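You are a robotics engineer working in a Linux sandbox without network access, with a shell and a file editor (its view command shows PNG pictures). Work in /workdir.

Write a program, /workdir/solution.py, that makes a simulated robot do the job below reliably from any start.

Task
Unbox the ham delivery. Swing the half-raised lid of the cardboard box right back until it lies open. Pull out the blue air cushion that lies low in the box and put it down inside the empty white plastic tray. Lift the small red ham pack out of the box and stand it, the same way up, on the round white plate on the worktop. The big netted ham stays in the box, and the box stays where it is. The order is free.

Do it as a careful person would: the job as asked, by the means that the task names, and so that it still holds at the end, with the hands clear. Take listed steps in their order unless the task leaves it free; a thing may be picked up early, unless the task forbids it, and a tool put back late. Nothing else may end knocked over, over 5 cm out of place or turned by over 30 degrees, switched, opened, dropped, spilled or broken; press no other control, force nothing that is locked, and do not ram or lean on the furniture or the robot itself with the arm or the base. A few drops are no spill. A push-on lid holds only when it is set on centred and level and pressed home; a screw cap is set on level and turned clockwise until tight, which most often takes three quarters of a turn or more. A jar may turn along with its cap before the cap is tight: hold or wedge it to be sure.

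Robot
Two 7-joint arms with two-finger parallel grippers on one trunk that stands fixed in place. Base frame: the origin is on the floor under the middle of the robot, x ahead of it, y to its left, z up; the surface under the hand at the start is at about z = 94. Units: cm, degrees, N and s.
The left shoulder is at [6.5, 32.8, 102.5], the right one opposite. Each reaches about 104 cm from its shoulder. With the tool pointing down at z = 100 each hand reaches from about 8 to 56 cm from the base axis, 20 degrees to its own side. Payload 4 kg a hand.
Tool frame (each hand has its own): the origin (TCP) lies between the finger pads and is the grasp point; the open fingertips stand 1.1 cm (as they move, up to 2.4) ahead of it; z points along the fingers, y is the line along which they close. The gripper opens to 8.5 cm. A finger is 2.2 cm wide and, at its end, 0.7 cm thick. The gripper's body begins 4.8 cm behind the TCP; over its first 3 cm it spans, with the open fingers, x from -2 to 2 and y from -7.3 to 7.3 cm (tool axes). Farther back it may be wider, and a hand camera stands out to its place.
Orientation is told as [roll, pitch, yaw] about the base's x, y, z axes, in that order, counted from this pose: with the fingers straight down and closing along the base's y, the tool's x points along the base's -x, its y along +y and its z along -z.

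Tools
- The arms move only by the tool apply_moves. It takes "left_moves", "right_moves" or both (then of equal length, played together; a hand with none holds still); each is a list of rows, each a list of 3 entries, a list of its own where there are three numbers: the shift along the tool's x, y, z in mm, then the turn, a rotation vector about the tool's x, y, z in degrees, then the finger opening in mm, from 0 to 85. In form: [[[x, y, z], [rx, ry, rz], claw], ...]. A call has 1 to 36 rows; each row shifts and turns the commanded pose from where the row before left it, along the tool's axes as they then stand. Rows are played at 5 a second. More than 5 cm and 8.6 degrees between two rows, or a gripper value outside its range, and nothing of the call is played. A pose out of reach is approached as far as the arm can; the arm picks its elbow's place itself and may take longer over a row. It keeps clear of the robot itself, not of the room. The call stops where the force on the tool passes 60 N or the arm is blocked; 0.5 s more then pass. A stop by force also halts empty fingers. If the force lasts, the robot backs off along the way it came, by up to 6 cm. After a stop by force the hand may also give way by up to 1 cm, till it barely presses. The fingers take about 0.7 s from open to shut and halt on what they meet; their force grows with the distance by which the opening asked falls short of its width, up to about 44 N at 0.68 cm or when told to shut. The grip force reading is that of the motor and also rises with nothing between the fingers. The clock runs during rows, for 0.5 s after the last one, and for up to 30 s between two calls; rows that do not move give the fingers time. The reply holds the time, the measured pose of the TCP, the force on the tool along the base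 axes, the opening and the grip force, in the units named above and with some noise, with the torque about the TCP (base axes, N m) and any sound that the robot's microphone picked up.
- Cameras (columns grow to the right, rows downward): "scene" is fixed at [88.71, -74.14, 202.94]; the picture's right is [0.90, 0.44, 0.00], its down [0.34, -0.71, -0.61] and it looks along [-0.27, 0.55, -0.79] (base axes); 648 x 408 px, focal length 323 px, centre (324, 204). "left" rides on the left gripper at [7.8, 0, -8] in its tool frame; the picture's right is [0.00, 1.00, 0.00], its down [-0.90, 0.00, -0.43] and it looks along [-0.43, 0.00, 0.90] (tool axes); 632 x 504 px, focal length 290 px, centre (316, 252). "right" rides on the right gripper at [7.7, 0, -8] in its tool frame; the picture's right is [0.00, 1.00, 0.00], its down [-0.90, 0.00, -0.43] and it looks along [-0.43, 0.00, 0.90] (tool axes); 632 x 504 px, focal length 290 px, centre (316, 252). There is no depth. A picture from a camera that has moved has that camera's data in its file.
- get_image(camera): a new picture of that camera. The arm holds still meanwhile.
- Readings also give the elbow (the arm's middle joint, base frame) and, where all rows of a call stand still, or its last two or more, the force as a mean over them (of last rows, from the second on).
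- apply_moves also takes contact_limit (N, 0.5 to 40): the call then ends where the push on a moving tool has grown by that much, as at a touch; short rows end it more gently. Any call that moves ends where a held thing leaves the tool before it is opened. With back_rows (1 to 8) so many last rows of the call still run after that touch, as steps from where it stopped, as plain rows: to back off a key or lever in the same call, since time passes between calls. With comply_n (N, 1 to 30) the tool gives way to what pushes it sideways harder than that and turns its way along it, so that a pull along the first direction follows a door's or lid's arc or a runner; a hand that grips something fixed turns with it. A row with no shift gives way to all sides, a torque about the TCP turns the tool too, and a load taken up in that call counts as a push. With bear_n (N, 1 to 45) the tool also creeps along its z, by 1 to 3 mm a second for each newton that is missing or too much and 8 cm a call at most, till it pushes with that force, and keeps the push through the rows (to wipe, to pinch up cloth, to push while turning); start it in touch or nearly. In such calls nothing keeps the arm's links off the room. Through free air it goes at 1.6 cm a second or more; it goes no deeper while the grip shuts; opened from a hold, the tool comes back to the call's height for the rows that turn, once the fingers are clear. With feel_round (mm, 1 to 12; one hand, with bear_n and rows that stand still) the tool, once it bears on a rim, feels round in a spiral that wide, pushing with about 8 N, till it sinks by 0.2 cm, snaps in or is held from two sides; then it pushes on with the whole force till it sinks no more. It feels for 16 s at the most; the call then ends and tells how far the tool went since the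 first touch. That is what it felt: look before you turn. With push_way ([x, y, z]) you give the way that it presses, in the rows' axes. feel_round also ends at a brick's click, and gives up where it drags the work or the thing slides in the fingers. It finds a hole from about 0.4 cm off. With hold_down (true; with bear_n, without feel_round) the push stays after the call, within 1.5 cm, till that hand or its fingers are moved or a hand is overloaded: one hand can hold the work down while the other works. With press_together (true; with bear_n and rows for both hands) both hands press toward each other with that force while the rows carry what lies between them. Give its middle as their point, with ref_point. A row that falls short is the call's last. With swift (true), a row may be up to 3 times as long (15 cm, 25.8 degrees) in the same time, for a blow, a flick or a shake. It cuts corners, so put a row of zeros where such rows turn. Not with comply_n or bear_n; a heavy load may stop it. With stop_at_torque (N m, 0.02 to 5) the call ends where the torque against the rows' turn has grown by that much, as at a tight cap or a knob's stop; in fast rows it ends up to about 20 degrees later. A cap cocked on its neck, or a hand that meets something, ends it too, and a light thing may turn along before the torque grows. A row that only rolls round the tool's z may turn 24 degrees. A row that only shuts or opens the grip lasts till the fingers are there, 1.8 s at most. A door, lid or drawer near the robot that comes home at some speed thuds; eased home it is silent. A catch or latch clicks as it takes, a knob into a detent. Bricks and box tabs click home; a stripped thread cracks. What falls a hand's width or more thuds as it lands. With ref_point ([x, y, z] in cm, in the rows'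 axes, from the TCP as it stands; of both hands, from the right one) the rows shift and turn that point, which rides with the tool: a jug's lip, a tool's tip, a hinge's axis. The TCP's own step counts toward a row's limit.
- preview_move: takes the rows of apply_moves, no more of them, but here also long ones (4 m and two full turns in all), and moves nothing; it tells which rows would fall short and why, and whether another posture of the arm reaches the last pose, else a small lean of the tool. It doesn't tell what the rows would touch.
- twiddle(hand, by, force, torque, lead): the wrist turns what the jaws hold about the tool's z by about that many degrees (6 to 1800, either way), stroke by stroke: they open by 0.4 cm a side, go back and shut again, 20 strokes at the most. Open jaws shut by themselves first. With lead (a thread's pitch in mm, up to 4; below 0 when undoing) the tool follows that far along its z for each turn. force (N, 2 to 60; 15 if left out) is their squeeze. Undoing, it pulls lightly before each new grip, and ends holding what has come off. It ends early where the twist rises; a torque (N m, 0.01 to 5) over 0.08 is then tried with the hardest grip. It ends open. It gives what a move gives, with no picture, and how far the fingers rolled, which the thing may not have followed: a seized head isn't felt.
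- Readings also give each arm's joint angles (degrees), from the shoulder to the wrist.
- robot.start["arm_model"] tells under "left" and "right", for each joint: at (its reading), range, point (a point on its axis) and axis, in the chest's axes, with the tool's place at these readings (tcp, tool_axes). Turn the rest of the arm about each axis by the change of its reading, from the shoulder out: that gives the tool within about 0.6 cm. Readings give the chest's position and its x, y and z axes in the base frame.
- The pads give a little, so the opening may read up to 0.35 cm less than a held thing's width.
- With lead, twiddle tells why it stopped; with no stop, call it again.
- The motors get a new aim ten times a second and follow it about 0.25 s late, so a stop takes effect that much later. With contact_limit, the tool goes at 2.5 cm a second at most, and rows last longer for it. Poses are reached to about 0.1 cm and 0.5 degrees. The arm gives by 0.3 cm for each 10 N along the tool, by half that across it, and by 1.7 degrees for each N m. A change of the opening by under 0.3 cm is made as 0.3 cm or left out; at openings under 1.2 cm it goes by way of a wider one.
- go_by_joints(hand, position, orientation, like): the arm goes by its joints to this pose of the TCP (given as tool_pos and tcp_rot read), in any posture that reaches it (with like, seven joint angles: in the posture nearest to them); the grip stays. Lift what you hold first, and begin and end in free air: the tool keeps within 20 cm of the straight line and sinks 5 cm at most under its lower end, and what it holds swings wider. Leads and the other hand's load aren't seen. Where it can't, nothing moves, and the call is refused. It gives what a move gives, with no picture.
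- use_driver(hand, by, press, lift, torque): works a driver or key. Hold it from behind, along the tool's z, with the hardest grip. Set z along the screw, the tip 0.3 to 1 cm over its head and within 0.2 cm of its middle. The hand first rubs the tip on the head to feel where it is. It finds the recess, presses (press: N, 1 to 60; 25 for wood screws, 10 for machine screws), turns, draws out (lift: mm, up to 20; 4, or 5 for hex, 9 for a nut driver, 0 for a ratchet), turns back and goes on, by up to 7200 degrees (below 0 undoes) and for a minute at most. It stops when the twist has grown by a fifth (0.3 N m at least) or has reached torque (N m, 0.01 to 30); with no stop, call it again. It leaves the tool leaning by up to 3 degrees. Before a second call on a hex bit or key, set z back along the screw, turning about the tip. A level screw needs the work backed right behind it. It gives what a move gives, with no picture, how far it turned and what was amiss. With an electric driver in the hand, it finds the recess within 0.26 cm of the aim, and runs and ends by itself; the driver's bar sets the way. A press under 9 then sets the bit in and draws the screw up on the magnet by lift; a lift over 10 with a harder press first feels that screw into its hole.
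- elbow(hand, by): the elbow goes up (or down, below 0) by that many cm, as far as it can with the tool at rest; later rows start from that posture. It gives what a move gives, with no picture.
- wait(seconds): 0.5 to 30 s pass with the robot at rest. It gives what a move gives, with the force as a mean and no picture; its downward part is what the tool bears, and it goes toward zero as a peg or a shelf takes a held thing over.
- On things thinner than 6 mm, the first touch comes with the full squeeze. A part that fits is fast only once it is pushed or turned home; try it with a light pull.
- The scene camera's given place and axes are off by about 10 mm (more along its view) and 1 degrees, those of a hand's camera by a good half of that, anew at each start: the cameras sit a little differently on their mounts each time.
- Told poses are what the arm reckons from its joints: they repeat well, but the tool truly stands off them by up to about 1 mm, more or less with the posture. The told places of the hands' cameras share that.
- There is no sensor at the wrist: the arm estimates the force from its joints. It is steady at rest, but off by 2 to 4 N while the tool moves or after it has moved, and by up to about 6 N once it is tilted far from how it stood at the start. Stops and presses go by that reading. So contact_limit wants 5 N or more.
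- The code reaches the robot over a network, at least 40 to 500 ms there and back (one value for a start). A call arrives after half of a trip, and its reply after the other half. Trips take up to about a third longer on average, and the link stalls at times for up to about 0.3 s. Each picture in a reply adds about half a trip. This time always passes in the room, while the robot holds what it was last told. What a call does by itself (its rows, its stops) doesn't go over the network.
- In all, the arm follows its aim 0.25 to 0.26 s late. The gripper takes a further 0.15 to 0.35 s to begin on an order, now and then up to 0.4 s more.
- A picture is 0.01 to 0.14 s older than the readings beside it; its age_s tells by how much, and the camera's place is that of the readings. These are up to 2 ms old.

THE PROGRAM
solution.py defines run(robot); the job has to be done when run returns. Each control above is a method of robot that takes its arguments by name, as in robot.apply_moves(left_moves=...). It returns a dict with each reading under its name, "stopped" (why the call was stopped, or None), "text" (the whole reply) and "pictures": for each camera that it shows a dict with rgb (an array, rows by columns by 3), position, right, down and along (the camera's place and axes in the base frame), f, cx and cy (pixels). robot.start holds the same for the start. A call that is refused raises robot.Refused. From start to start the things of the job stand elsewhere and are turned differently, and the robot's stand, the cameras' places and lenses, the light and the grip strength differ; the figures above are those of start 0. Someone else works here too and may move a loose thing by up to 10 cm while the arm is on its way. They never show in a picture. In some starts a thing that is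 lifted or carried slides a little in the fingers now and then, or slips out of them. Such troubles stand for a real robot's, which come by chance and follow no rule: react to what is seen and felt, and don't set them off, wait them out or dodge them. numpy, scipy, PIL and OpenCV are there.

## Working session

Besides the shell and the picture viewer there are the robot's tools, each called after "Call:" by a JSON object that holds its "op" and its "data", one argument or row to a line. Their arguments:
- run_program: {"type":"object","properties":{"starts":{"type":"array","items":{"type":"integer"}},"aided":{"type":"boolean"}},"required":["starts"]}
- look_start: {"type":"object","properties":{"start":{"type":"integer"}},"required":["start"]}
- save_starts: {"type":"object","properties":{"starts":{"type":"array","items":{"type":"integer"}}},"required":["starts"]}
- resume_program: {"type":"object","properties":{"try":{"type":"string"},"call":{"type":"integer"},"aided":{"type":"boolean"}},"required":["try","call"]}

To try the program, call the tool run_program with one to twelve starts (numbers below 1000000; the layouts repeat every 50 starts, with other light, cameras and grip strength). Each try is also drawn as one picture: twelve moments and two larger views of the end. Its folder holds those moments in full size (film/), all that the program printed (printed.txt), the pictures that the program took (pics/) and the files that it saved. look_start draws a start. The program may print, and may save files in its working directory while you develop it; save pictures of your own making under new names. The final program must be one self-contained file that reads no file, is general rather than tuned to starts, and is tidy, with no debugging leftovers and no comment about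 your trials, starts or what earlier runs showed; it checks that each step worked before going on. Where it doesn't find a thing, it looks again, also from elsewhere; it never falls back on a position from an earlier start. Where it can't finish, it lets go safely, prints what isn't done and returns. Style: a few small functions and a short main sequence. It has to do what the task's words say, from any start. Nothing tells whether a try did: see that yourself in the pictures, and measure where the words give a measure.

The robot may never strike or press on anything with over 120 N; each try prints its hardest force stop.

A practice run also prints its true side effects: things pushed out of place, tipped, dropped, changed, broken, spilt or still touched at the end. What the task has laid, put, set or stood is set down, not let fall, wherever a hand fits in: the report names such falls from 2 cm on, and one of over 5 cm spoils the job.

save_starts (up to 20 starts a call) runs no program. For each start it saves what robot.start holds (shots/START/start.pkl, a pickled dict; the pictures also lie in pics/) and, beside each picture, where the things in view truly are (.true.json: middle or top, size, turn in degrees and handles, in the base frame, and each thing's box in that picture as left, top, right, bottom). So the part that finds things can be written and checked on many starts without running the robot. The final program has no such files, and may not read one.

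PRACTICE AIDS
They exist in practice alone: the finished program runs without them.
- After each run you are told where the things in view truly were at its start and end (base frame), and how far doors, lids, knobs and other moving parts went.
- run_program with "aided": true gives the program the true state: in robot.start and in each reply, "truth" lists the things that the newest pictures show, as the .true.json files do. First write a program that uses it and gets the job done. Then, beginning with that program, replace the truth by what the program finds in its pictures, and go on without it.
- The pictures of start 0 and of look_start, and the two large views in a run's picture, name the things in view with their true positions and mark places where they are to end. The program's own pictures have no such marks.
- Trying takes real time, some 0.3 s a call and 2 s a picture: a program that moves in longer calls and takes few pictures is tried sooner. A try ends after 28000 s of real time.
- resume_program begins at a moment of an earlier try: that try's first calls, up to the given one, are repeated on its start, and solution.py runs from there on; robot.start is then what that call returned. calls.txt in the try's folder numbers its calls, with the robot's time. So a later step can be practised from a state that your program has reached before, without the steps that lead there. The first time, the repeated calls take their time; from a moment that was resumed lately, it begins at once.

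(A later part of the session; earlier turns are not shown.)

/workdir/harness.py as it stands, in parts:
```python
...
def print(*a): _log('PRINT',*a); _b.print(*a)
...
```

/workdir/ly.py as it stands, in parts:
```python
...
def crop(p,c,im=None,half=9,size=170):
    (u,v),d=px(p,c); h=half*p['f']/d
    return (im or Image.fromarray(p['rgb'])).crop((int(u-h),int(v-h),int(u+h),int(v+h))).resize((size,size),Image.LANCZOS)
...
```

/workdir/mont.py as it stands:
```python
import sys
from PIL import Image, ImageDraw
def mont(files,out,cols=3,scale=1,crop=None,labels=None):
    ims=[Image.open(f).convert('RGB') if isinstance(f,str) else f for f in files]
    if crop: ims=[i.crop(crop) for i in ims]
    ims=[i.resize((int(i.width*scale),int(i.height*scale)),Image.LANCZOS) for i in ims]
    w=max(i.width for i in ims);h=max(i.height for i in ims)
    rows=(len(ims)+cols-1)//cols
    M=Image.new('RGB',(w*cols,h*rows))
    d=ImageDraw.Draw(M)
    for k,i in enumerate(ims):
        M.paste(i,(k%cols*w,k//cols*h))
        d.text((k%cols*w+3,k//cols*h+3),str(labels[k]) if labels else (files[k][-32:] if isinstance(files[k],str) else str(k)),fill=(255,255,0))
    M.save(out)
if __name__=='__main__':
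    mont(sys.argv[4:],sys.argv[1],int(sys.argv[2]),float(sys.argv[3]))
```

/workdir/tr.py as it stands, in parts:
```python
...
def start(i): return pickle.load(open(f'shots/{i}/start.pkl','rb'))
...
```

View /workdir/runs/049_start28/film.png

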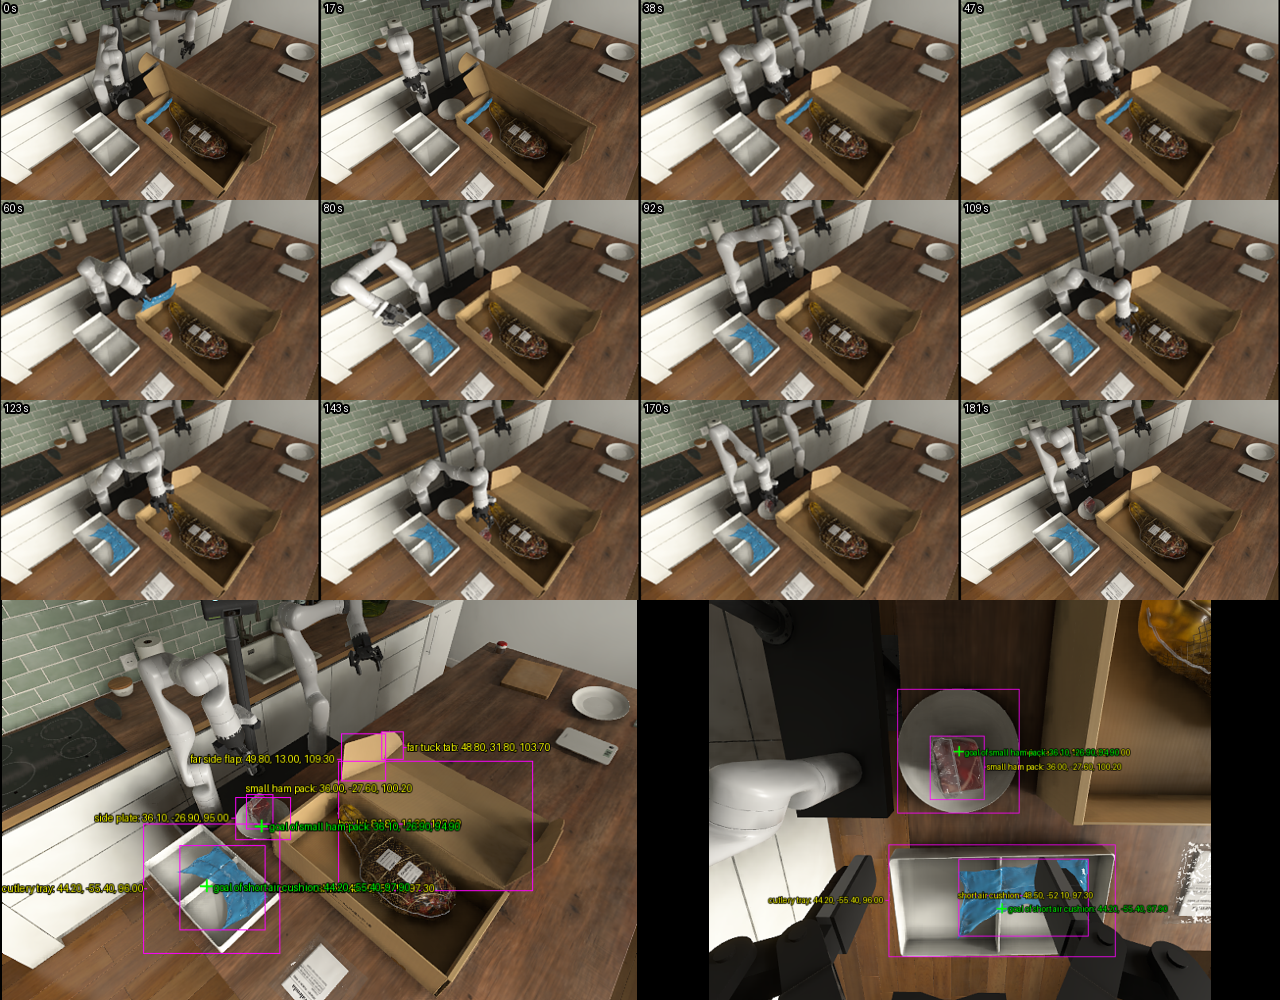

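View /workdir/tmp/m.png

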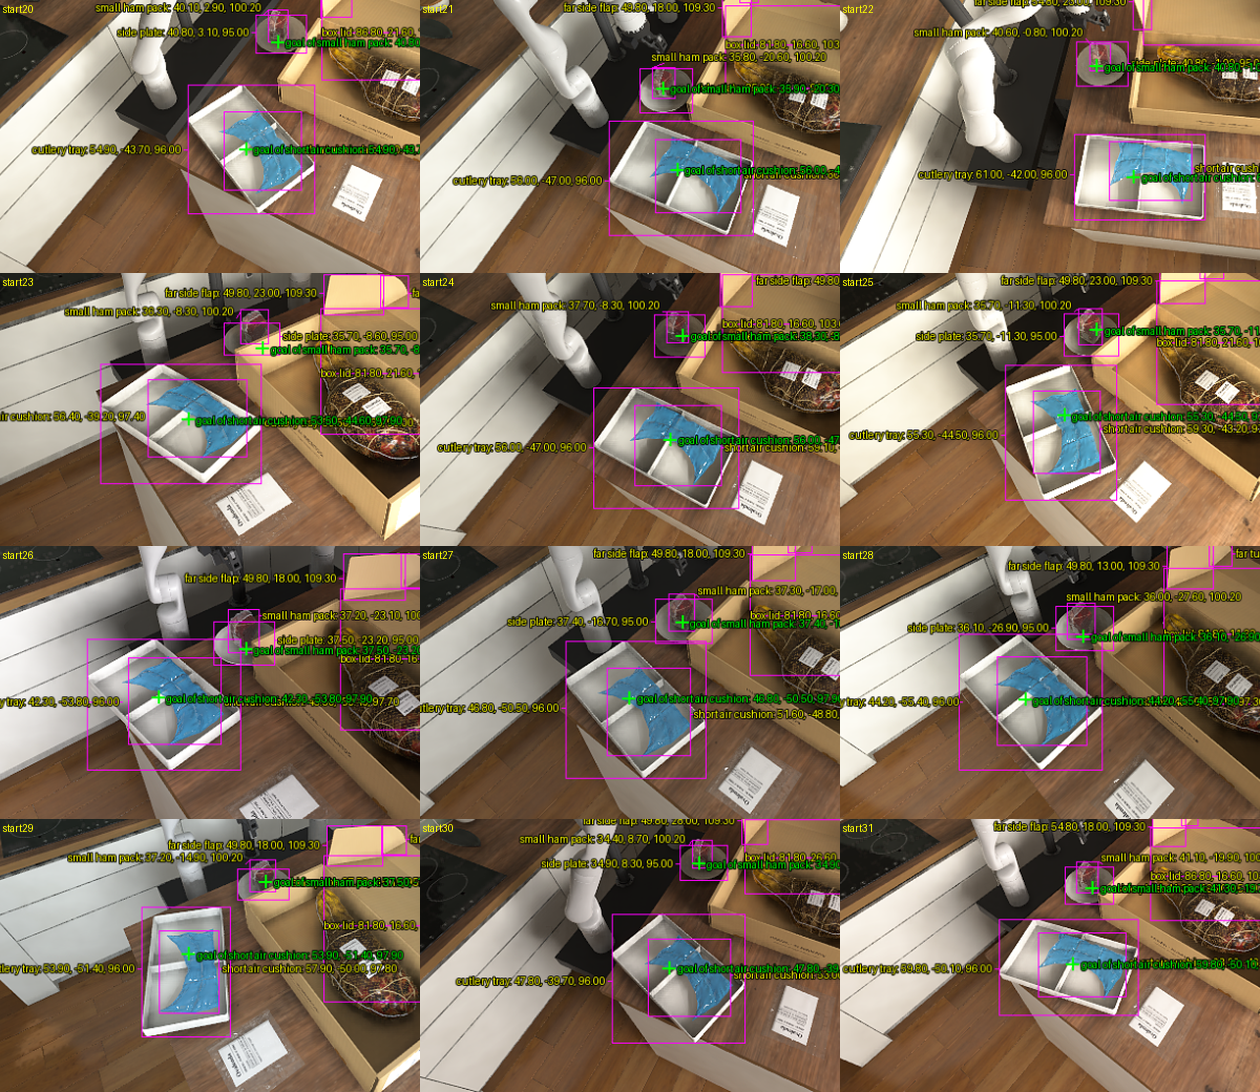

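Call:
{"op": "run_program", "data": {
  "starts": [32,33,34,35,36,37,38,39,40,41,42,43]
}}

```text
start 32: the program ran to its end; ended at 159 s after 55 calls; force stops 0; side effects: none; picture: runs/050_start32/film.png
truly, at the start (base frame, cm): box lid middle [81.8, 1.6, 123.2], turned to 70.6 degrees (shut 0.0, open 197.0); small ham pack middle [71.8, -18.6, 100.0], turned 90.0 degrees; side plate middle [34.3, -11.2, 95.0], turned 90.0 degrees; short air cushion middle [55.0, -8.5, 100.1]; cutlery tray middle [46.6, -41.0, 96.0], turned -169.0 degrees; far side flap middle [49.8, -3.7, 120.8], turned to 19.5 degrees (shut 0.0, open 80.0); far tuck tab middle [48.8, -10.8, 139.3], turned to 24.0 degrees (shut 0.0, open 80.0)
truly, at the end (base frame, cm): box lid middle [81.8, 21.6, 103.6], turned to 198.3 degrees (shut 0.0, open 197.0); small ham pack middle [34.6, -11.1, 100.2], turned 105.0 degrees; side plate middle [34.3, -11.2, 95.0], turned 90.0 degrees; short air cushion middle [49.3, -37.5, 97.7]; cutlery tray middle [46.6, -41.0, 96.0], turned -169.0 degrees; far tuck tab middle [48.8, 41.8, 103.7], turned to 24.0 degrees (shut 0.0, open 80.0); far side flap middle [49.8, 23.0, 109.3], turned to 19.5 degrees (shut 0.0, open 80.0)
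truly, parts that move: box lid turns from 0 (shut) to 197 (open) degrees: 70.6 at the start, 70.6 to 198.3 on the way, 198.3 at the end; far side flap turns from 0 (shut) to 80 (open) degrees: 19.5 at the start, 19.5 to 19.5 on the way, 19.5 at the end; far tuck tab turns from 0 (shut) to 80 (open) degrees: 24 at the start, 24 to 24 on the way, 24 at the end; front flap turns from 90 (shut) to 21 (open) degrees: 22 at the start, 22 to 22 on the way, 22 at the end

start 33: the program ran to its end; ended at 132 s after 55 calls; force stops 0; side effects: none; picture: runs/050_start33/film.png
truly, at the start (base frame, cm): box lid middle [81.8, 1.6, 123.2], turned to 70.6 degrees (shut 0.0, open 197.0); small ham pack middle [71.8, -18.6, 100.0], turned 90.0 degrees; side plate middle [37.0, -5.4, 95.0], turned 178.0 degrees; short air cushion middle [55.0, -8.5, 100.1]; cutlery tray middle [57.6, -44.6, 96.0], turned 176.0 degrees; far side flap middle [49.8, -3.7, 120.8], turned to 19.5 degrees (shut 0.0, open 80.0); far tuck tab middle [48.8, -10.8, 139.3], turned to 24.0 degrees (shut 0.0, open 80.0)
truly, at the end (base frame, cm): box lid middle [81.8, 21.6, 103.6], turned to 198.3 degrees (shut 0.0, open 197.0); small ham pack middle [36.9, -5.4, 100.2], turned 103.0 degrees; side plate middle [37.0, -5.4, 95.0], turned 178.0 degrees; short air cushion middle [61.1, -41.6, 97.8]; cutlery tray middle [57.6, -44.6, 96.0], turned 176.0 degrees; far tuck tab middle [48.8, 41.8, 103.7], turned to 24.0 degrees (shut 0.0, open 80.0); far side flap middle [49.8, 23.0, 109.3], turned to 19.5 degrees (shut 0.0, open 80.0)
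truly, parts that move: box lid turns from 0 (shut) to 197 (open) degrees: 70.6 at the start, 70.6 to 198.3 on the way, 198.3 at the end; far side flap turns from 0 (shut) to 80 (open) degrees: 19.5 at the start, 19.5 to 19.5 on the way, 19.5 at the end; far tuck tab turns from 0 (shut) to 80 (open) degrees: 24 at the start, 24 to 24 on the way, 24 at the end; front flap turns from 90 (shut) to 21 (open) degrees: 22 at the start, 22 to 22 on the way, 22 at the end

start 34: the program ran to its end; ended at 128 s after 57 calls; force stops 0; side effects: none; picture: runs/050_start34/film.png
truly, at the start (base frame, cm): box lid middle [81.8, 6.6, 123.2], turned to 70.6 degrees (shut 0.0, open 197.0); small ham pack middle [71.8, -13.6, 100.0], turned 90.0 degrees; side plate middle [36.4, -5.5, 95.0], turned 165.0 degrees; short air cushion middle [55.0, -3.5, 100.1]; cutlery tray middle [51.2, -41.2, 96.0], turned -3.0 degrees; far side flap middle [49.8, 1.3, 120.8], turned to 19.5 degrees (shut 0.0, open 80.0); far tuck tab middle [48.8, -5.8, 139.3], turned to 24.0 degrees (shut 0.0, open 80.0)
truly, at the end (base frame, cm): box lid middle [81.8, 26.6, 103.6], turned to 198.3 degrees (shut 0.0, open 197.0); small ham pack middle [36.7, -6.0, 100.2], turned 102.0 degrees; side plate middle [36.4, -5.5, 95.0], turned 165.0 degrees; short air cushion middle [55.8, -37.6, 97.4]; cutlery tray middle [51.2, -41.2, 96.0], turned -3.0 degrees; far tuck tab middle [48.8, 46.8, 103.7], turned to 24.0 degrees (shut 0.0, open 80.0); far side flap middle [49.8, 28.0, 109.3], turned to 19.5 degrees (shut 0.0, open 80.0)
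truly, parts that move: box lid turns from 0 (shut) to 197 (open) degrees: 70.6 at the start, 70.6 to 198.3 on the way, 198.3 at the end; far side flap turns from 0 (shut) to 80 (open) degrees: 19.5 at the start, 19.5 to 19.5 on the way, 19.5 at the end; far tuck tab turns from 0 (shut) to 80 (open) degrees: 24 at the start, 24 to 24 on the way, 24 at the end; front flap turns from 90 (shut) to 21 (open) degrees: 22 at the start, 22 to 22 on the way, 22 at the end

start 35: the program ran to its end; ended at 141 s after 55 calls; force stops 0; side effects: none; picture: runs/050_start35/film.png
truly, at the start (base frame, cm): box lid middle [81.8, -8.4, 123.2], turned to 70.6 degrees (shut 0.0, open 197.0); small ham pack middle [71.8, -28.6, 100.0], turned 90.0 degrees; side plate middle [35.5, -12.1, 95.0], turned -85.0 degrees; short air cushion middle [55.0, -18.5, 100.1]; cutlery tray middle [44.1, -52.2, 96.0], turned 170.0 degrees; far side flap middle [49.8, -13.7, 120.8], turned to 19.5 degrees (shut 0.0, open 80.0); far tuck tab middle [48.8, -20.8, 139.3], turned to 24.0 degrees (shut 0.0, open 80.0)
truly, at the end (base frame, cm): box lid middle [81.8, 11.6, 103.6], turned to 198.3 degrees (shut 0.0, open 197.0); small ham pack middle [35.4, -11.9, 100.2], turned 104.0 degrees; side plate middle [35.5, -12.1, 95.0], turned -85.0 degrees; short air cushion middle [47.2, -49.8, 98.0]; cutlery tray middle [44.1, -52.2, 96.0], turned 170.0 degrees; far tuck tab middle [48.8, 31.8, 103.7], turned to 24.0 degrees (shut 0.0, open 80.0); far side flap middle [49.8, 13.0, 109.3], turned to 19.5 degrees (shut 0.0, open 80.0)
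truly, parts that move: box lid turns from 0 (shut) to 197 (open) degrees: 70.6 at the start, 70.6 to 202 on the way, 198.3 at the end; far side flap turns from 0 (shut) to 80 (open) degrees: 19.5 at the start, 19.5 to 19.5 on the way, 19.5 at the end; far tuck tab turns from 0 (shut) to 80 (open) degrees: 24 at the start, 24 to 24 on the way, 24 at the end; front flap turns from 90 (shut) to 21 (open) degrees: 22 at the start, 22 to 22 on the way, 22 at the end

start 36: the program ran to its end; ended at 131 s after 57 calls; force stops 0; side effects: none; picture: runs/050_start36/film.png
truly, at the start (base frame, cm): box lid middle [86.8, -3.4, 123.2], turned to 70.6 degrees (shut 0.0, open 197.0); small ham pack middle [76.8, -23.6, 100.0], turned 90.0 degrees; side plate middle [43.5, -15.0, 95.0], turned 90.0 degrees; short air cushion middle [60.0, -13.5, 100.1]; cutlery tray middle [47.6, -51.9, 96.0], turned -179.0 degrees; far side flap middle [54.8, -8.7, 120.8], turned to 19.5 degrees (shut 0.0, open 80.0); far tuck tab middle [53.8, -15.8, 139.3], turned to 24.0 degrees (shut 0.0, open 80.0)
truly, at the end (base frame, cm): box lid middle [86.8, 16.6, 103.6], turned to 198.3 degrees (shut 0.0, open 197.0); small ham pack middle [42.6, -15.0, 100.2], turned 104.0 degrees; side plate middle [43.5, -15.0, 95.0], turned 90.0 degrees; short air cushion middle [51.9, -49.2, 97.4]; cutlery tray middle [47.6, -51.9, 96.0], turned -179.0 degrees; far tuck tab middle [53.8, 36.8, 103.7], turned to 24.0 degrees (shut 0.0, open 80.0); far side flap middle [54.8, 18.0, 109.3], turned to 19.5 degrees (shut 0.0, open 80.0)
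truly, parts that move: box lid turns from 0 (shut) to 197 (open) degrees: 70.6 at the start, 70.6 to 198.3 on the way, 198.3 at the end; far side flap turns from 0 (shut) to 80 (open) degrees: 19.5 at the start, 19.5 to 19.5 on the way, 19.5 at the end; far tuck tab turns from 0 (shut) to 80 (open) degrees: 24 at the start, 24 to 24 on the way, 24 at the end; front flap turns from 90 (shut) to 21 (open) degrees: 22 at the start, 22 to 22 on the way, 22 at the end

start 37: the program ran to its end; ended at 135 s after 57 calls; force stops 0; side effects: none; picture: runs/050_start37/film.png
truly, at the start (base frame, cm): box lid middle [81.8, -3.4, 123.2], turned to 70.6 degrees (shut 0.0, open 197.0); small ham pack middle [71.8, -23.6, 100.0], turned 90.0 degrees; side plate middle [36.3, -19.5, 95.0], turned 15.0 degrees; short air cushion middle [55.0, -13.5, 100.1]; cutlery tray middle [48.4, -46.7, 96.0], turned 3.0 degrees; far side flap middle [49.8, -8.7, 120.8], turned to 19.5 degrees (shut 0.0, open 80.0); far tuck tab middle [48.8, -15.8, 139.3], turned to 24.0 degrees (shut 0.0, open 80.0)
truly, at the end (base frame, cm): box lid middle [81.8, 16.6, 103.6], turned to 198.3 degrees (shut 0.0, open 197.0); small ham pack middle [36.3, -19.7, 100.2], turned 105.0 degrees; side plate middle [36.3, -19.5, 95.0], turned 15.0 degrees; short air cushion middle [52.6, -43.7, 97.4]; cutlery tray middle [48.4, -46.7, 96.0], turned 3.0 degrees; far tuck tab middle [48.8, 36.8, 103.7], turned to 24.0 degrees (shut 0.0, open 80.0); far side flap middle [49.8, 18.0, 109.3], turned to 19.5 degrees (shut 0.0, open 80.0)
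truly, parts that move: box lid turns from 0 (shut) to 197 (open) degrees: 70.6 at the start, 70.6 to 198.3 on the way, 198.3 at the end; far side flap turns from 0 (shut) to 80 (open) degrees: 19.5 at the start, 19.5 to 19.5 on the way, 19.5 at the end; far tuck tab turns from 0 (shut) to 80 (open) degrees: 24 at the start, 24 to 24 on the way, 24 at the end; front flap turns from 90 (shut) to 21 (open) degrees: 22 at the start, 22 to 22 on the way, 22 at the end

start 38: the program ran to its end; ended at 137 s after 57 calls; force stops 0; side effects: none; picture: runs/050_start38/film.png
truly, at the start (base frame, cm): box lid middle [81.8, -8.4, 123.2], turned to 70.6 degrees (shut 0.0, open 197.0); small ham pack middle [71.8, -28.6, 100.0], turned 90.0 degrees; side plate middle [38.5, -20.0, 95.0], turned 90.0 degrees; short air cushion middle [55.0, -18.5, 100.1]; cutlery tray middle [43.2, -54.8, 96.0], turned -8.0 degrees; far side flap middle [49.8, -13.7, 120.8], turned to 19.5 degrees (shut 0.0, open 80.0); far tuck tab middle [48.8, -20.8, 139.3], turned to 24.0 degrees (shut 0.0, open 80.0)
truly, at the end (base frame, cm): box lid middle [81.8, 11.6, 103.6], turned to 198.3 degrees (shut 0.0, open 197.0); small ham pack middle [38.3, -19.8, 100.2], turned 104.0 degrees; side plate middle [38.5, -20.0, 95.0], turned 90.0 degrees; short air cushion middle [48.0, -52.2, 97.3]; cutlery tray middle [43.2, -54.8, 96.0], turned -8.0 degrees; far tuck tab middle [48.8, 31.8, 103.7], turned to 24.0 degrees (shut 0.0, open 80.0); far side flap middle [49.8, 13.0, 109.3], turned to 19.5 degrees (shut 0.0, open 80.0)
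truly, parts that move: box lid turns from 0 (shut) to 197 (open) degrees: 70.6 at the start, 70.6 to 198.3 on the way, 198.3 at the end; far side flap turns from 0 (shut) to 80 (open) degrees: 19.5 at the start, 19.5 to 19.5 on the way, 19.5 at the end; far tuck tab turns from 0 (shut) to 80 (open) degrees: 24 at the start, 24 to 24 on the way, 24 at the end; front flap turns from 90 (shut) to 21 (open) degrees: 22 at the start, 22 to 22 on the way, 22 at the end

start 39: the program ran to its end; ended at 139 s after 59 calls; force stops 0; side effects: none; picture: runs/050_start39/film.png
truly, at the start (base frame, cm): box lid middle [81.8, 6.6, 123.2], turned to 70.6 degrees (shut 0.0, open 197.0); small ham pack middle [71.8, -13.6, 100.0], turned 90.0 degrees; side plate middle [37.1, -0.2, 95.0], turned 83.0 degrees; short air cushion middle [55.0, -3.5, 100.1]; cutlery tray middle [53.2, -41.9, 96.0], turned 173.0 degrees; far side flap middle [49.8, 1.3, 120.8], turned to 19.5 degrees (shut 0.0, open 80.0); far tuck tab middle [48.8, -5.8, 139.3], turned to 24.0 degrees (shut 0.0, open 80.0)
truly, at the end (base frame, cm): box lid middle [81.8, 26.6, 103.6], turned to 198.3 degrees (shut 0.0, open 197.0); small ham pack middle [36.5, 0.2, 100.2], turned 104.0 degrees; side plate middle [37.1, -0.2, 95.0], turned 82.0 degrees; short air cushion middle [56.9, -39.1, 97.7]; cutlery tray middle [53.2, -41.9, 96.0], turned 173.0 degrees; far tuck tab middle [48.8, 46.8, 103.7], turned to 24.0 degrees (shut 0.0, open 80.0); far side flap middle [49.8, 28.0, 109.3], turned to 19.5 degrees (shut 0.0, open 80.0)
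truly, parts that move: box lid turns from 0 (shut) to 197 (open) degrees: 70.6 at the start, 70.6 to 202.4 on the way, 198.3 at the end; far side flap turns from 0 (shut) to 80 (open) degrees: 19.5 at the start, 19.5 to 19.5 on the way, 19.5 at the end; far tuck tab turns from 0 (shut) to 80 (open) degrees: 24 at the start, 24 to 24 on the way, 24 at the end; front flap turns from 90 (shut) to 21 (open) degrees: 22 at the start, 22 to 22 on the way, 22 at the end

start 40: the program ran to its end; ended at 141 s after 55 calls; force stops 0; side effects: none; picture: runs/050_start40/film.png
truly, at the start (base frame, cm): box lid middle [81.8, -8.4, 123.2], turned to 70.6 degrees (shut 0.0, open 197.0); small ham pack middle [71.8, -28.6, 100.0], turned 90.0 degrees; side plate middle [37.5, -12.8, 95.0], turned 98.0 degrees; short air cushion middle [55.0, -18.5, 100.1]; cutlery tray middle [54.7, -58.6, 96.0], turned 12.0 degrees; far side flap middle [49.8, -13.7, 120.8], turned to 19.5 degrees (shut 0.0, open 80.0); far tuck tab middle [48.8, -20.8, 139.3], turned to 24.0 degrees (shut 0.0, open 80.0)
truly, at the end (base frame, cm): box lid middle [81.8, 11.6, 103.6], turned to 198.3 degrees (shut 0.0, open 197.0); small ham pack middle [37.1, -12.5, 100.2], turned 101.0 degrees; side plate middle [37.5, -12.8, 95.0], turned 98.0 degrees; short air cushion middle [57.1, -55.6, 97.9]; cutlery tray middle [54.7, -58.6, 96.0], turned 12.0 degrees; far tuck tab middle [48.8, 31.8, 103.7], turned to 24.0 degrees (shut 0.0, open 80.0); far side flap middle [49.8, 13.0, 109.3], turned to 19.5 degrees (shut 0.0, open 80.0)
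truly, parts that move: box lid turns from 0 (shut) to 197 (open) degrees: 70.6 at the start, 70.6 to 198.3 on the way, 198.3 at the end; far side flap turns from 0 (shut) to 80 (open) degrees: 19.5 at the start, 19.5 to 19.5 on the way, 19.5 at the end; far tuck tab turns from 0 (shut) to 80 (open) degrees: 24 at the start, 24 to 24 on the way, 24 at the end; front flap turns from 90 (shut) to 21 (open) degrees: 22 at the start, 22 to 22 on the way, 22 at the end

start 41: the program ran to its end; ended at 135 s after 55 calls; force stops 0; side effects: none; picture: runs/050_start41/film.png
truly, at the start (base frame, cm): box lid middle [86.8, -3.4, 123.2], turned to 70.6 degrees (shut 0.0, open 197.0); small ham pack middle [76.8, -23.6, 100.0], turned 90.0 degrees; side plate middle [40.3, -13.4, 95.0], turned -11.0 degrees; short air cushion middle [60.0, -13.5, 100.1]; cutlery tray middle [48.4, -47.6, 96.0], turned 178.0 degrees; far side flap middle [54.8, -8.7, 120.8], turned to 19.5 degrees (shut 0.0, open 80.0); far tuck tab middle [53.8, -15.8, 139.3], turned to 24.0 degrees (shut 0.0, open 80.0)
truly, at the end (base frame, cm): box lid middle [86.8, 16.6, 103.6], turned to 198.3 degrees (shut 0.0, open 197.0); small ham pack middle [39.6, -13.7, 100.2], turned 104.0 degrees; side plate middle [40.3, -13.4, 95.0], turned -11.0 degrees; short air cushion middle [51.5, -45.3, 97.8]; cutlery tray middle [48.4, -47.6, 96.0], turned 178.0 degrees; far tuck tab middle [53.8, 36.8, 103.7], turned to 24.0 degrees (shut 0.0, open 80.0); far side flap middle [54.8, 18.0, 109.3], turned to 19.5 degrees (shut 0.0, open 80.0)
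truly, parts that move: box lid turns from 0 (shut) to 197 (open) degrees: 70.6 at the start, 70.6 to 198.3 on the way, 198.3 at the end; far side flap turns from 0 (shut) to 80 (open) degrees: 19.5 at the start, 19.5 to 19.5 on the way, 19.5 at the end; far tuck tab turns from 0 (shut) to 80 (open) degrees: 24 at the start, 24 to 24 on the way, 24 at the end; front flap turns from 90 (shut) to 21 (open) degrees: 22 at the start, 22 to 22 on the way, 22 at the end

start 42: the program ran to its end; ended at 142 s after 55 calls; force stops 0; side effects: none; picture: runs/050_start42/film.png
truly, at the start (base frame, cm): box lid middle [81.8, -3.4, 123.2], turned to 70.6 degrees (shut 0.0, open 197.0); small ham pack middle [71.8, -23.6, 100.0], turned 90.0 degrees; side plate middle [38.5, -15.0, 95.0], turned 90.0 degrees; short air cushion middle [55.0, -13.5, 100.1]; cutlery tray middle [56.7, -50.6, 96.0], turned 176.0 degrees; far side flap middle [49.8, -8.7, 120.8], turned to 19.5 degrees (shut 0.0, open 80.0); far tuck tab middle [48.8, -15.8, 139.3], turned to 24.0 degrees (shut 0.0, open 80.0)
truly, at the end (base frame, cm): box lid middle [81.8, 16.6, 103.6], turned to 198.3 degrees (shut 0.0, open 197.0); small ham pack middle [38.2, -14.8, 100.2], turned 102.0 degrees; side plate middle [38.5, -15.0, 95.0], turned 90.0 degrees; short air cushion middle [60.1, -48.4, 97.8]; cutlery tray middle [56.7, -50.6, 96.0], turned 176.0 degrees; far tuck tab middle [48.8, 36.8, 103.7], turned to 24.0 degrees (shut 0.0, open 80.0); far side flap middle [49.8, 18.0, 109.3], turned to 19.5 degrees (shut 0.0, open 80.0)
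truly, parts that move: box lid turns from 0 (shut) to 197 (open) degrees: 70.6 at the start, 70.6 to 198.3 on the way, 198.3 at the end; far side flap turns from 0 (shut) to 80 (open) degrees: 19.5 at the start, 19.5 to 19.5 on the way, 19.5 at the end; far tuck tab turns from 0 (shut) to 80 (open) degrees: 24 at the start, 24 to 24 on the way, 24 at the end; front flap turns from 90 (shut) to 21 (open) degrees: 22 at the start, 22 to 22 on the way, 22 at the end

start 43: the program ran to its end; ended at 129 s after 55 calls; force stops 0; side effects: none; picture: runs/050_start43/film.png
truly, at the start (base frame, cm): box lid middle [81.8, 1.6, 123.2], turned to 70.6 degrees (shut 0.0, open 197.0); small ham pack middle [71.8, -18.6, 100.0], turned 90.0 degrees; side plate middle [37.0, -10.0, 95.0], turned 177.0 degrees; short air cushion middle [55.0, -8.5, 100.1]; cutlery tray middle [58.7, -39.0, 96.0], turned -177.0 degrees; far side flap middle [49.8, -3.7, 120.8], turned to 19.5 degrees (shut 0.0, open 80.0); far tuck tab middle [48.8, -10.8, 139.3], turned to 24.0 degrees (shut 0.0, open 80.0)
truly, at the end (base frame, cm): box lid middle [81.8, 21.6, 103.6], turned to 198.3 degrees (shut 0.0, open 197.0); small ham pack middle [37.0, -9.4, 100.2], turned 103.0 degrees; side plate middle [37.0, -10.0, 95.0], turned 177.0 degrees; short air cushion middle [62.9, -35.3, 97.4]; cutlery tray middle [58.7, -39.0, 96.0], turned -177.0 degrees; far tuck tab middle [48.8, 41.8, 103.7], turned to 24.0 degrees (shut 0.0, open 80.0); far side flap middle [49.8, 23.0, 109.3], turned to 19.5 degrees (shut 0.0, open 80.0)
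truly, parts that move: box lid turns from 0 (shut) to 197 (open) degrees: 70.6 at the start, 70.6 to 198.3 on the way, 198.3 at the end; far side flap turns from 0 (shut) to 80 (open) degrees: 19.5 at the start, 19.5 to 19.5 on the way, 19.5 at the end; far tuck tab turns from 0 (shut) to 80 (open) degrees: 24 at the start, 24 to 24 on the way, 24 at the end; front flap turns from 90 (shut) to 21 (open) degrees: 22 at the start, 22 to 22 on the way, 22 at the end
```

Call:
{"op": "run_program", "data": {
  "starts": [44,45,46,47,48,49]
}}

```text
start 44: the program ran to its end; ended at 130 s after 57 calls; force stops 0; side effects: none; picture: runs/051_start44/film.png
truly, at the start (base frame, cm): box lid middle [81.8, -3.4, 123.2], turned to 70.6 degrees (shut 0.0, open 197.0); small ham pack middle [71.8, -23.6, 100.0], turned 90.0 degrees; side plate middle [38.5, -22.8, 95.0], turned -90.0 degrees; short air cushion middle [55.0, -13.5, 100.1]; cutlery tray middle [55.8, -52.2, 96.0], turned -166.0 degrees; far side flap middle [49.8, -8.7, 120.8], turned to 19.5 degrees (shut 0.0, open 80.0); far tuck tab middle [48.8, -15.8, 139.3], turned to 24.0 degrees (shut 0.0, open 80.0)
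truly, at the end (base frame, cm): box lid middle [81.8, 16.6, 103.6], turned to 198.3 degrees (shut 0.0, open 197.0); small ham pack middle [38.4, -23.8, 100.2], turned 108.0 degrees; side plate middle [38.5, -22.8, 95.0], turned -90.0 degrees; short air cushion middle [57.8, -49.1, 98.0]; cutlery tray middle [55.8, -52.2, 96.0], turned -166.0 degrees; far tuck tab middle [48.8, 36.8, 103.7], turned to 24.0 degrees (shut 0.0, open 80.0); far side flap middle [49.8, 18.0, 109.3], turned to 19.5 degrees (shut 0.0, open 80.0)
truly, parts that move: box lid turns from 0 (shut) to 197 (open) degrees: 70.6 at the start, 70.6 to 198.3 on the way, 198.3 at the end; far side flap turns from 0 (shut) to 80 (open) degrees: 19.5 at the start, 19.5 to 19.5 on the way, 19.5 at the end; far tuck tab turns from 0 (shut) to 80 (open) degrees: 24 at the start, 24 to 24 on the way, 24 at the end; front flap turns from 90 (shut) to 21 (open) degrees: 22 at the start, 22 to 22 on the way, 22 at the end

start 45: the program ran to its end; ended at 133 s after 55 calls; force stops 0; side effects: none; picture: runs/051_start45/film.png
truly, at the start (base frame, cm): box lid middle [81.8, -3.4, 123.2], turned to 70.6 degrees (shut 0.0, open 197.0); small ham pack middle [71.8, -23.6, 100.0], turned 90.0 degrees; side plate middle [36.9, -10.3, 95.0], turned 11.0 degrees; short air cushion middle [55.0, -13.5, 100.1]; cutlery tray middle [57.7, -49.0, 96.0], turned 5.0 degrees; far side flap middle [49.8, -8.7, 120.8], turned to 19.5 degrees (shut 0.0, open 80.0); far tuck tab middle [48.8, -15.8, 139.3], turned to 24.0 degrees (shut 0.0, open 80.0)
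truly, at the end (base frame, cm): box lid middle [81.8, 16.6, 103.6], turned to 198.3 degrees (shut 0.0, open 197.0); small ham pack middle [37.1, -10.1, 100.2], turned 105.0 degrees; side plate middle [36.9, -10.3, 95.0], turned 11.0 degrees; short air cushion middle [60.4, -45.6, 97.9]; cutlery tray middle [57.7, -49.0, 96.0], turned 5.0 degrees; far tuck tab middle [48.8, 36.8, 103.7], turned to 24.0 degrees (shut 0.0, open 80.0); far side flap middle [49.8, 18.0, 109.3], turned to 19.5 degrees (shut 0.0, open 80.0)
truly, parts that move: box lid turns from 0 (shut) to 197 (open) degrees: 70.6 at the start, 70.6 to 198.3 on the way, 198.3 at the end; far side flap turns from 0 (shut) to 80 (open) degrees: 19.5 at the start, 19.5 to 19.5 on the way, 19.5 at the end; far tuck tab turns from 0 (shut) to 80 (open) degrees: 24 at the start, 24 to 24 on the way, 24 at the end; front flap turns from 90 (shut) to 21 (open) degrees: 22 at the start, 22 to 22 on the way, 22 at the end

start 46: the program ran to its end; ended at 130 s after 55 calls; force stops 0; side effects: none; picture: runs/051_start46/film.png
truly, at the start (base frame, cm): box lid middle [81.8, -3.4, 123.2], turned to 70.6 degrees (shut 0.0, open 197.0); small ham pack middle [71.8, -23.6, 100.0], turned 90.0 degrees; side plate middle [36.6, -7.0, 95.0], turned 166.0 degrees; short air cushion middle [55.0, -13.5, 100.1]; cutlery tray middle [47.8, -50.9, 96.0], turned 152.0 degrees; far side flap middle [49.8, -8.7, 120.8], turned to 19.5 degrees (shut 0.0, open 80.0); far tuck tab middle [48.8, -15.8, 139.3], turned to 24.0 degrees (shut 0.0, open 80.0)
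truly, at the end (base frame, cm): box lid middle [81.8, 16.6, 103.6], turned to 198.3 degrees (shut 0.0, open 197.0); small ham pack middle [36.4, -7.1, 100.2], turned 103.0 degrees; side plate middle [36.6, -7.0, 95.0], turned 166.0 degrees; short air cushion middle [51.8, -49.9, 97.8]; cutlery tray middle [47.8, -50.9, 96.0], turned 152.0 degrees; far tuck tab middle [48.8, 36.8, 103.7], turned to 24.0 degrees (shut 0.0, open 80.0); far side flap middle [49.8, 18.0, 109.3], turned to 19.5 degrees (shut 0.0, open 80.0)
truly, parts that move: box lid turns from 0 (shut) to 197 (open) degrees: 70.6 at the start, 70.6 to 199.5 on the way, 198.3 at the end; far side flap turns from 0 (shut) to 80 (open) degrees: 19.5 at the start, 19.5 to 19.5 on the way, 19.5 at the end; far tuck tab turns from 0 (shut) to 80 (open) degrees: 24 at the start, 24 to 24 on the way, 24 at the end; front flap turns from 90 (shut) to 21 (open) degrees: 22 at the start, 22 to 22 on the way, 22 at the end

start 47: the program ran to its end; ended at 127 s after 57 calls; force stops 0; side effects: none; picture: runs/051_start47/film.png
truly, at the start (base frame, cm): box lid middle [81.8, -3.4, 123.2], turned to 70.6 degrees (shut 0.0, open 197.0); small ham pack middle [71.8, -23.6, 100.0], turned 90.0 degrees; side plate middle [37.2, -12.4, 95.0], turned 88.0 degrees; short air cushion middle [55.0, -13.5, 100.1]; cutlery tray middle [52.0, -45.1, 96.0], turned 3.0 degrees; far side flap middle [49.8, -8.7, 120.8], turned to 19.5 degrees (shut 0.0, open 80.0); far tuck tab middle [48.8, -15.8, 139.3], turned to 24.0 degrees (shut 0.0, open 80.0)
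truly, at the end (base frame, cm): box lid middle [81.8, 16.6, 103.6], turned to 198.3 degrees (shut 0.0, open 197.0); small ham pack middle [37.3, -12.1, 100.2], turned 105.0 degrees; side plate middle [37.2, -12.4, 95.0], turned 88.0 degrees; short air cushion middle [56.3, -42.5, 97.4]; cutlery tray middle [52.0, -45.1, 96.0], turned 3.0 degrees; far tuck tab middle [48.8, 36.8, 103.7], turned to 24.0 degrees (shut 0.0, open 80.0); far side flap middle [49.8, 18.0, 109.3], turned to 19.5 degrees (shut 0.0, open 80.0)
truly, parts that move: box lid turns from 0 (shut) to 197 (open) degrees: 70.6 at the start, 70.6 to 198.3 on the way, 198.3 at the end; far side flap turns from 0 (shut) to 80 (open) degrees: 19.5 at the start, 19.5 to 19.5 on the way, 19.5 at the end; far tuck tab turns from 0 (shut) to 80 (open) degrees: 24 at the start, 24 to 24 on the way, 24 at the end; front flap turns from 90 (shut) to 21 (open) degrees: 22 at the start, 22 to 22 on the way, 22 at the end

start 48: the program ran to its end; ended at 134 s after 57 calls; force stops 0; side effects: none; picture: runs/051_start48/film.png
truly, at the start (base frame, cm): box lid middle [81.8, -8.4, 123.2], turned to 70.6 degrees (shut 0.0, open 197.0); small ham pack middle [71.8, -28.6, 100.0], turned 90.0 degrees; side plate middle [35.1, -3.9, 95.0], turned 179.0 degrees; short air cushion middle [55.0, -18.5, 100.1]; cutlery tray middle [49.2, -50.5, 96.0], turned 10.0 degrees; far side flap middle [49.8, -13.7, 120.8], turned to 19.5 degrees (shut 0.0, open 80.0); far tuck tab middle [48.8, -20.8, 139.3], turned to 24.0 degrees (shut 0.0, open 80.0)
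truly, at the end (base frame, cm): box lid middle [81.8, 11.6, 103.6], turned to 198.3 degrees (shut 0.0, open 197.0); small ham pack middle [34.9, -4.6, 100.2], turned 103.0 degrees; side plate middle [35.1, -3.9, 95.0], turned 179.0 degrees; short air cushion middle [52.0, -47.7, 97.8]; cutlery tray middle [49.2, -50.5, 96.0], turned 10.0 degrees; far side flap middle [49.8, 13.0, 109.3], turned to 19.5 degrees (shut 0.0, open 80.0); far tuck tab middle [48.8, 31.8, 103.7], turned to 24.0 degrees (shut 0.0, open 80.0)
truly, parts that move: box lid turns from 0 (shut) to 197 (open) degrees: 70.6 at the start, 70.6 to 198.3 on the way, 198.3 at the end; far side flap turns from 0 (shut) to 80 (open) degrees: 19.5 at the start, 19.5 to 19.5 on the way, 19.5 at the end; far tuck tab turns from 0 (shut) to 80 (open) degrees: 24 at the start, 24 to 24 on the way, 24 at the end; front flap turns from 90 (shut) to 21 (open) degrees: 22 at the start, 22 to 22 on the way, 22 at the end

start 49: the program ran to its end; ended at 144 s after 57 calls; force stops 0; side effects: none; picture: runs/051_start49/film.png
truly, at the start (base frame, cm): box lid middle [81.8, -8.4, 123.2], turned to 70.6 degrees (shut 0.0, open 197.0); small ham pack middle [71.8, -28.6, 100.0], turned 90.0 degrees; side plate middle [37.3, -20.5, 95.0], turned -97.0 degrees; short air cushion middle [55.0, -18.5, 100.1]; cutlery tray middle [52.4, -51.8, 96.0], turned -16.0 degrees; far side flap middle [49.8, -13.7, 120.8], turned to 19.5 degrees (shut 0.0, open 80.0); far tuck tab middle [48.8, -20.8, 139.3], turned to 24.0 degrees (shut 0.0, open 80.0)
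truly, at the end (base frame, cm): box lid middle [81.8, 11.6, 103.6], turned to 198.3 degrees (shut 0.0, open 197.0); small ham pack middle [37.6, -19.8, 100.2], turned 104.0 degrees; side plate middle [37.3, -20.5, 95.0], turned -97.0 degrees; short air cushion middle [57.5, -50.1, 97.4]; cutlery tray middle [52.4, -51.8, 96.0], turned -16.0 degrees; far tuck tab middle [48.8, 31.8, 103.7], turned to 24.0 degrees (shut 0.0, open 80.0); far side flap middle [49.8, 13.0, 109.3], turned to 19.5 degrees (shut 0.0, open 80.0)
truly, parts that move: box lid turns from 0 (shut) to 197 (open) degrees: 70.6 at the start, 70.6 to 204.6 on the way, 198.3 at the end; far side flap turns from 0 (shut) to 80 (open) degrees: 19.5 at the start, 19.5 to 19.5 on the way, 19.5 at the end; far tuck tab turns from 0 (shut) to 80 (open) degrees: 24 at the start, 24 to 24 on the way, 24 at the end; front flap turns from 90 (shut) to 21 (open) degrees: 22 at the start, 22 to 23.6 on the way, 23.6 at the end
```

```bash
cd /workdir && cat runs/05[01]_start*/printed.txt; cat > y8.py <<'EOF'
import sys,glob
from PIL import Image
from mont import mont
R=sorted(glob.glob('runs/05[01]_*'))
ims=[Image.open(r+'/film.png').convert('RGB').crop((860,660,1210,990)) for r in R]
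mont(ims,'tmp/m.png',6,0.72,labels=[r[9:] for r in R])
EOF
python y8.py; cp solution.py tmp/final.py; cat > solution.py <<'EOF'
def run(robot):
    print(robot.start["stopped"], robot.start["right_finger_gap"], robot.start["right_tool_pos"])
    robot.wait(seconds=2)
EOF
```

```text
(no output)
```

View /workdir/tmp/m.png

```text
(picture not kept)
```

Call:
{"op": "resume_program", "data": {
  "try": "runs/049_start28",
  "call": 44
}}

```text
start 28: the program ran to its end; ended at 119 s after 1 calls; force stops 0; side effects: small ham pack was let fall 4 cm into its place; picture: runs/052_start28/film.png
truly, at the start (base frame, cm): box lid middle [81.8, -8.4, 123.2], turned to 70.6 degrees (shut 0.0, open 197.0); small ham pack middle [71.8, -28.6, 100.0], turned 90.0 degrees; side plate middle [36.1, -26.9, 95.0], turned 169.0 degrees; short air cushion middle [55.0, -18.5, 100.1]; cutlery tray middle [44.2, -55.4, 96.0], turned 2.0 degrees; far side flap middle [49.8, -13.7, 120.8], turned to 19.5 degrees (shut 0.0, open 80.0); far tuck tab middle [48.8, -20.8, 139.3], turned to 24.0 degrees (shut 0.0, open 80.0)
truly, at the end (base frame, cm): box lid middle [81.8, 11.6, 103.6], turned to 198.3 degrees (shut 0.0, open 197.0); small ham pack middle [71.5, -29.6, 100.0], turned 91.0 degrees; side plate middle [36.1, -26.9, 95.0], turned 169.0 degrees; short air cushion middle [48.5, -52.1, 97.3]; cutlery tray middle [44.2, -55.4, 96.0], turned 2.0 degrees; cardboard box middle [81.8, -18.7, 101.1], turned 90.0 degrees; netted ham middle [80.9, -14.9, 100.6], turned 90.0 degrees; far tuck tab middle [48.8, 31.8, 103.7], turned to 24.0 degrees (shut 0.0, open 80.0); delivery note middle [87.7, -52.3, 94.3], its own corners [[92.8, -59.7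, 94.2], [92.8, -59.7, 94.2], [92.8, -59.7, 94.1], [92.8, -59.7, 94.2]], 27% lying open; clear document bag middle [89.2, -52.3, 94.2], its own corners [[79.3, -43.0, 94.1], [79.8, -62.0, 94.1], [98.4, -61.5, 94.3], [97.9, -42.6, 94.3]], 100% lying open; far side flap middle [49.8, 13.0, 109.3], turned to 19.5 degrees (shut 0.0, open 80.0)
truly, parts that move: box lid turns from 0 (shut) to 197 (open) degrees: 70.6 at the start, 70.6 to 198.3 on the way, 198.3 at the end; far side flap turns from 0 (shut) to 80 (open) degrees: 19.5 at the start, 19.5 to 19.5 on the way, 19.5 at the end; far tuck tab turns from 0 (shut) to 80 (open) degrees: 24 at the start, 24 to 24 on the way, 24 at the end; front flap turns from 90 (shut) to 21 (open) degrees: 22 at the start, 22 to 22 on the way, 22 at the end
stopped in row 7 (right hand): the held thing left the tool; the commanded pose is now the measured one 6.19 [70.28, -28.6, 110.72]
```

Call:
{"op": "resume_program", "data": {
  "try": "runs/051_start49",
  "call": 8
}}

```text
start 49: the program ran to its end; ended at 36 s after 1 calls; force stops 0; side effects: none; picture: runs/053_start49/film.png
truly, at the start (base frame, cm): box lid middle [81.8, -8.4, 123.2], turned to 70.6 degrees (shut 0.0, open 197.0); small ham pack middle [71.8, -28.6, 100.0], turned 90.0 degrees; side plate middle [37.3, -20.5, 95.0], turned -97.0 degrees; short air cushion middle [55.0, -18.5, 100.1]; cutlery tray middle [52.4, -51.8, 96.0], turned -16.0 degrees; far side flap middle [49.8, -13.7, 120.8], turned to 19.5 degrees (shut 0.0, open 80.0); far tuck tab middle [48.8, -20.8, 139.3], turned to 24.0 degrees (shut 0.0, open 80.0)
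truly, at the end (base frame, cm): box lid middle [81.8, 11.6, 103.6], turned to 198.3 degrees (shut 0.0, open 197.0); small ham pack middle [71.8, -28.6, 100.0], turned 90.0 degrees; side plate middle [37.3, -20.5, 95.0], turned -97.0 degrees; short air cushion middle [55.0, -18.5, 100.1]; cutlery tray middle [52.4, -51.8, 96.0], turned -16.0 degrees; netted ham middle [80.9, -14.9, 100.6], turned 90.0 degrees; cardboard box middle [81.8, -18.7, 101.1], turned 90.0 degrees; far tuck tab middle [48.8, 31.8, 103.7], turned to 24.0 degrees (shut 0.0, open 80.0); far side flap middle [49.8, 13.0, 109.3], turned to 19.5 degrees (shut 0.0, open 80.0)
truly, parts that move: box lid turns from 0 (shut) to 197 (open) degrees: 70.6 at the start, 70.6 to 204.6 on the way, 198.3 at the end; far side flap turns from 0 (shut) to 80 (open) degrees: 19.5 at the start, 19.5 to 19.5 on the way, 19.5 at the end; far tuck tab turns from 0 (shut) to 80 (open) degrees: 24 at the start, 24 to 24 on the way, 24 at the end; front flap turns from 90 (shut) to 21 (open) degrees: 22 at the start, 22 to 23.6 on the way, 23.6 at the end
None 0.0 [65.19, -11.76, 124.96]
```

```bash
cd /workdir && cp tmp/final.py solution.py && cmp solution.py runs/051_start49/solution.py && echo restored; cat runs/051_start49/calls.txt | awk '{printf "%s:%s:%s ",$1,$2,substr($4,1,5)}'
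```

```text
restored
1:2.8:apply 2:16.8:go_by 3:17.1:get_i 4:20.3:apply 5:20.6:get_i 6:24.7:apply 7:31.2:apply 8:33.2:apply 9:38.0:apply 10:38.2:get_i 11:39.1:get_i 12:42.8:apply 13:43.1:get_i 14:47.5:apply 15:47.8:get_i 16:50.7:apply 17:51.0:get_i 18:52.6:apply 19:55.8:apply 20:58.0:apply 21:61.5:apply 22:64.6:apply 23:64.9:get_i 24:69.2:apply 25:72.2:apply 26:75.0:apply 27:77.0:apply 28:79.2:apply 29:81.3:apply 30:85.3:apply 31:85.5:get_i 32:86.9:get_i 33:92.4:apply 34:92.7:get_i 35:94.9:apply 36:95.2:get_i 37:98.5:apply 38:98.8:get_i 39:104.9:apply 40:105.2:get_i 41:110.3:apply 42:114.2:apply 43:116.4:apply 44:120.2:apply 45:123.4:apply 46:123.6:get_i 47:125.5:apply 48:128.3:apply 49:132.4:apply 50:133.7:apply 51:135.6:apply 52:137.8:apply 53:140.4:apply 54:142.0:apply 55:142.2:get_i 56:143.5:apply 57:143.8:get_i 
```

```bash
cd /workdir && cmp solution.py runs/049_start20/solution.py && cmp solution.py prog.py && echo "same file as in the 30 tries"; grep -nE 'open\(|truth|harness|_probe|pickle|json' solution.py; wc -l solution.py
```

```text
same file as in the 30 tries
549 solution.py
```

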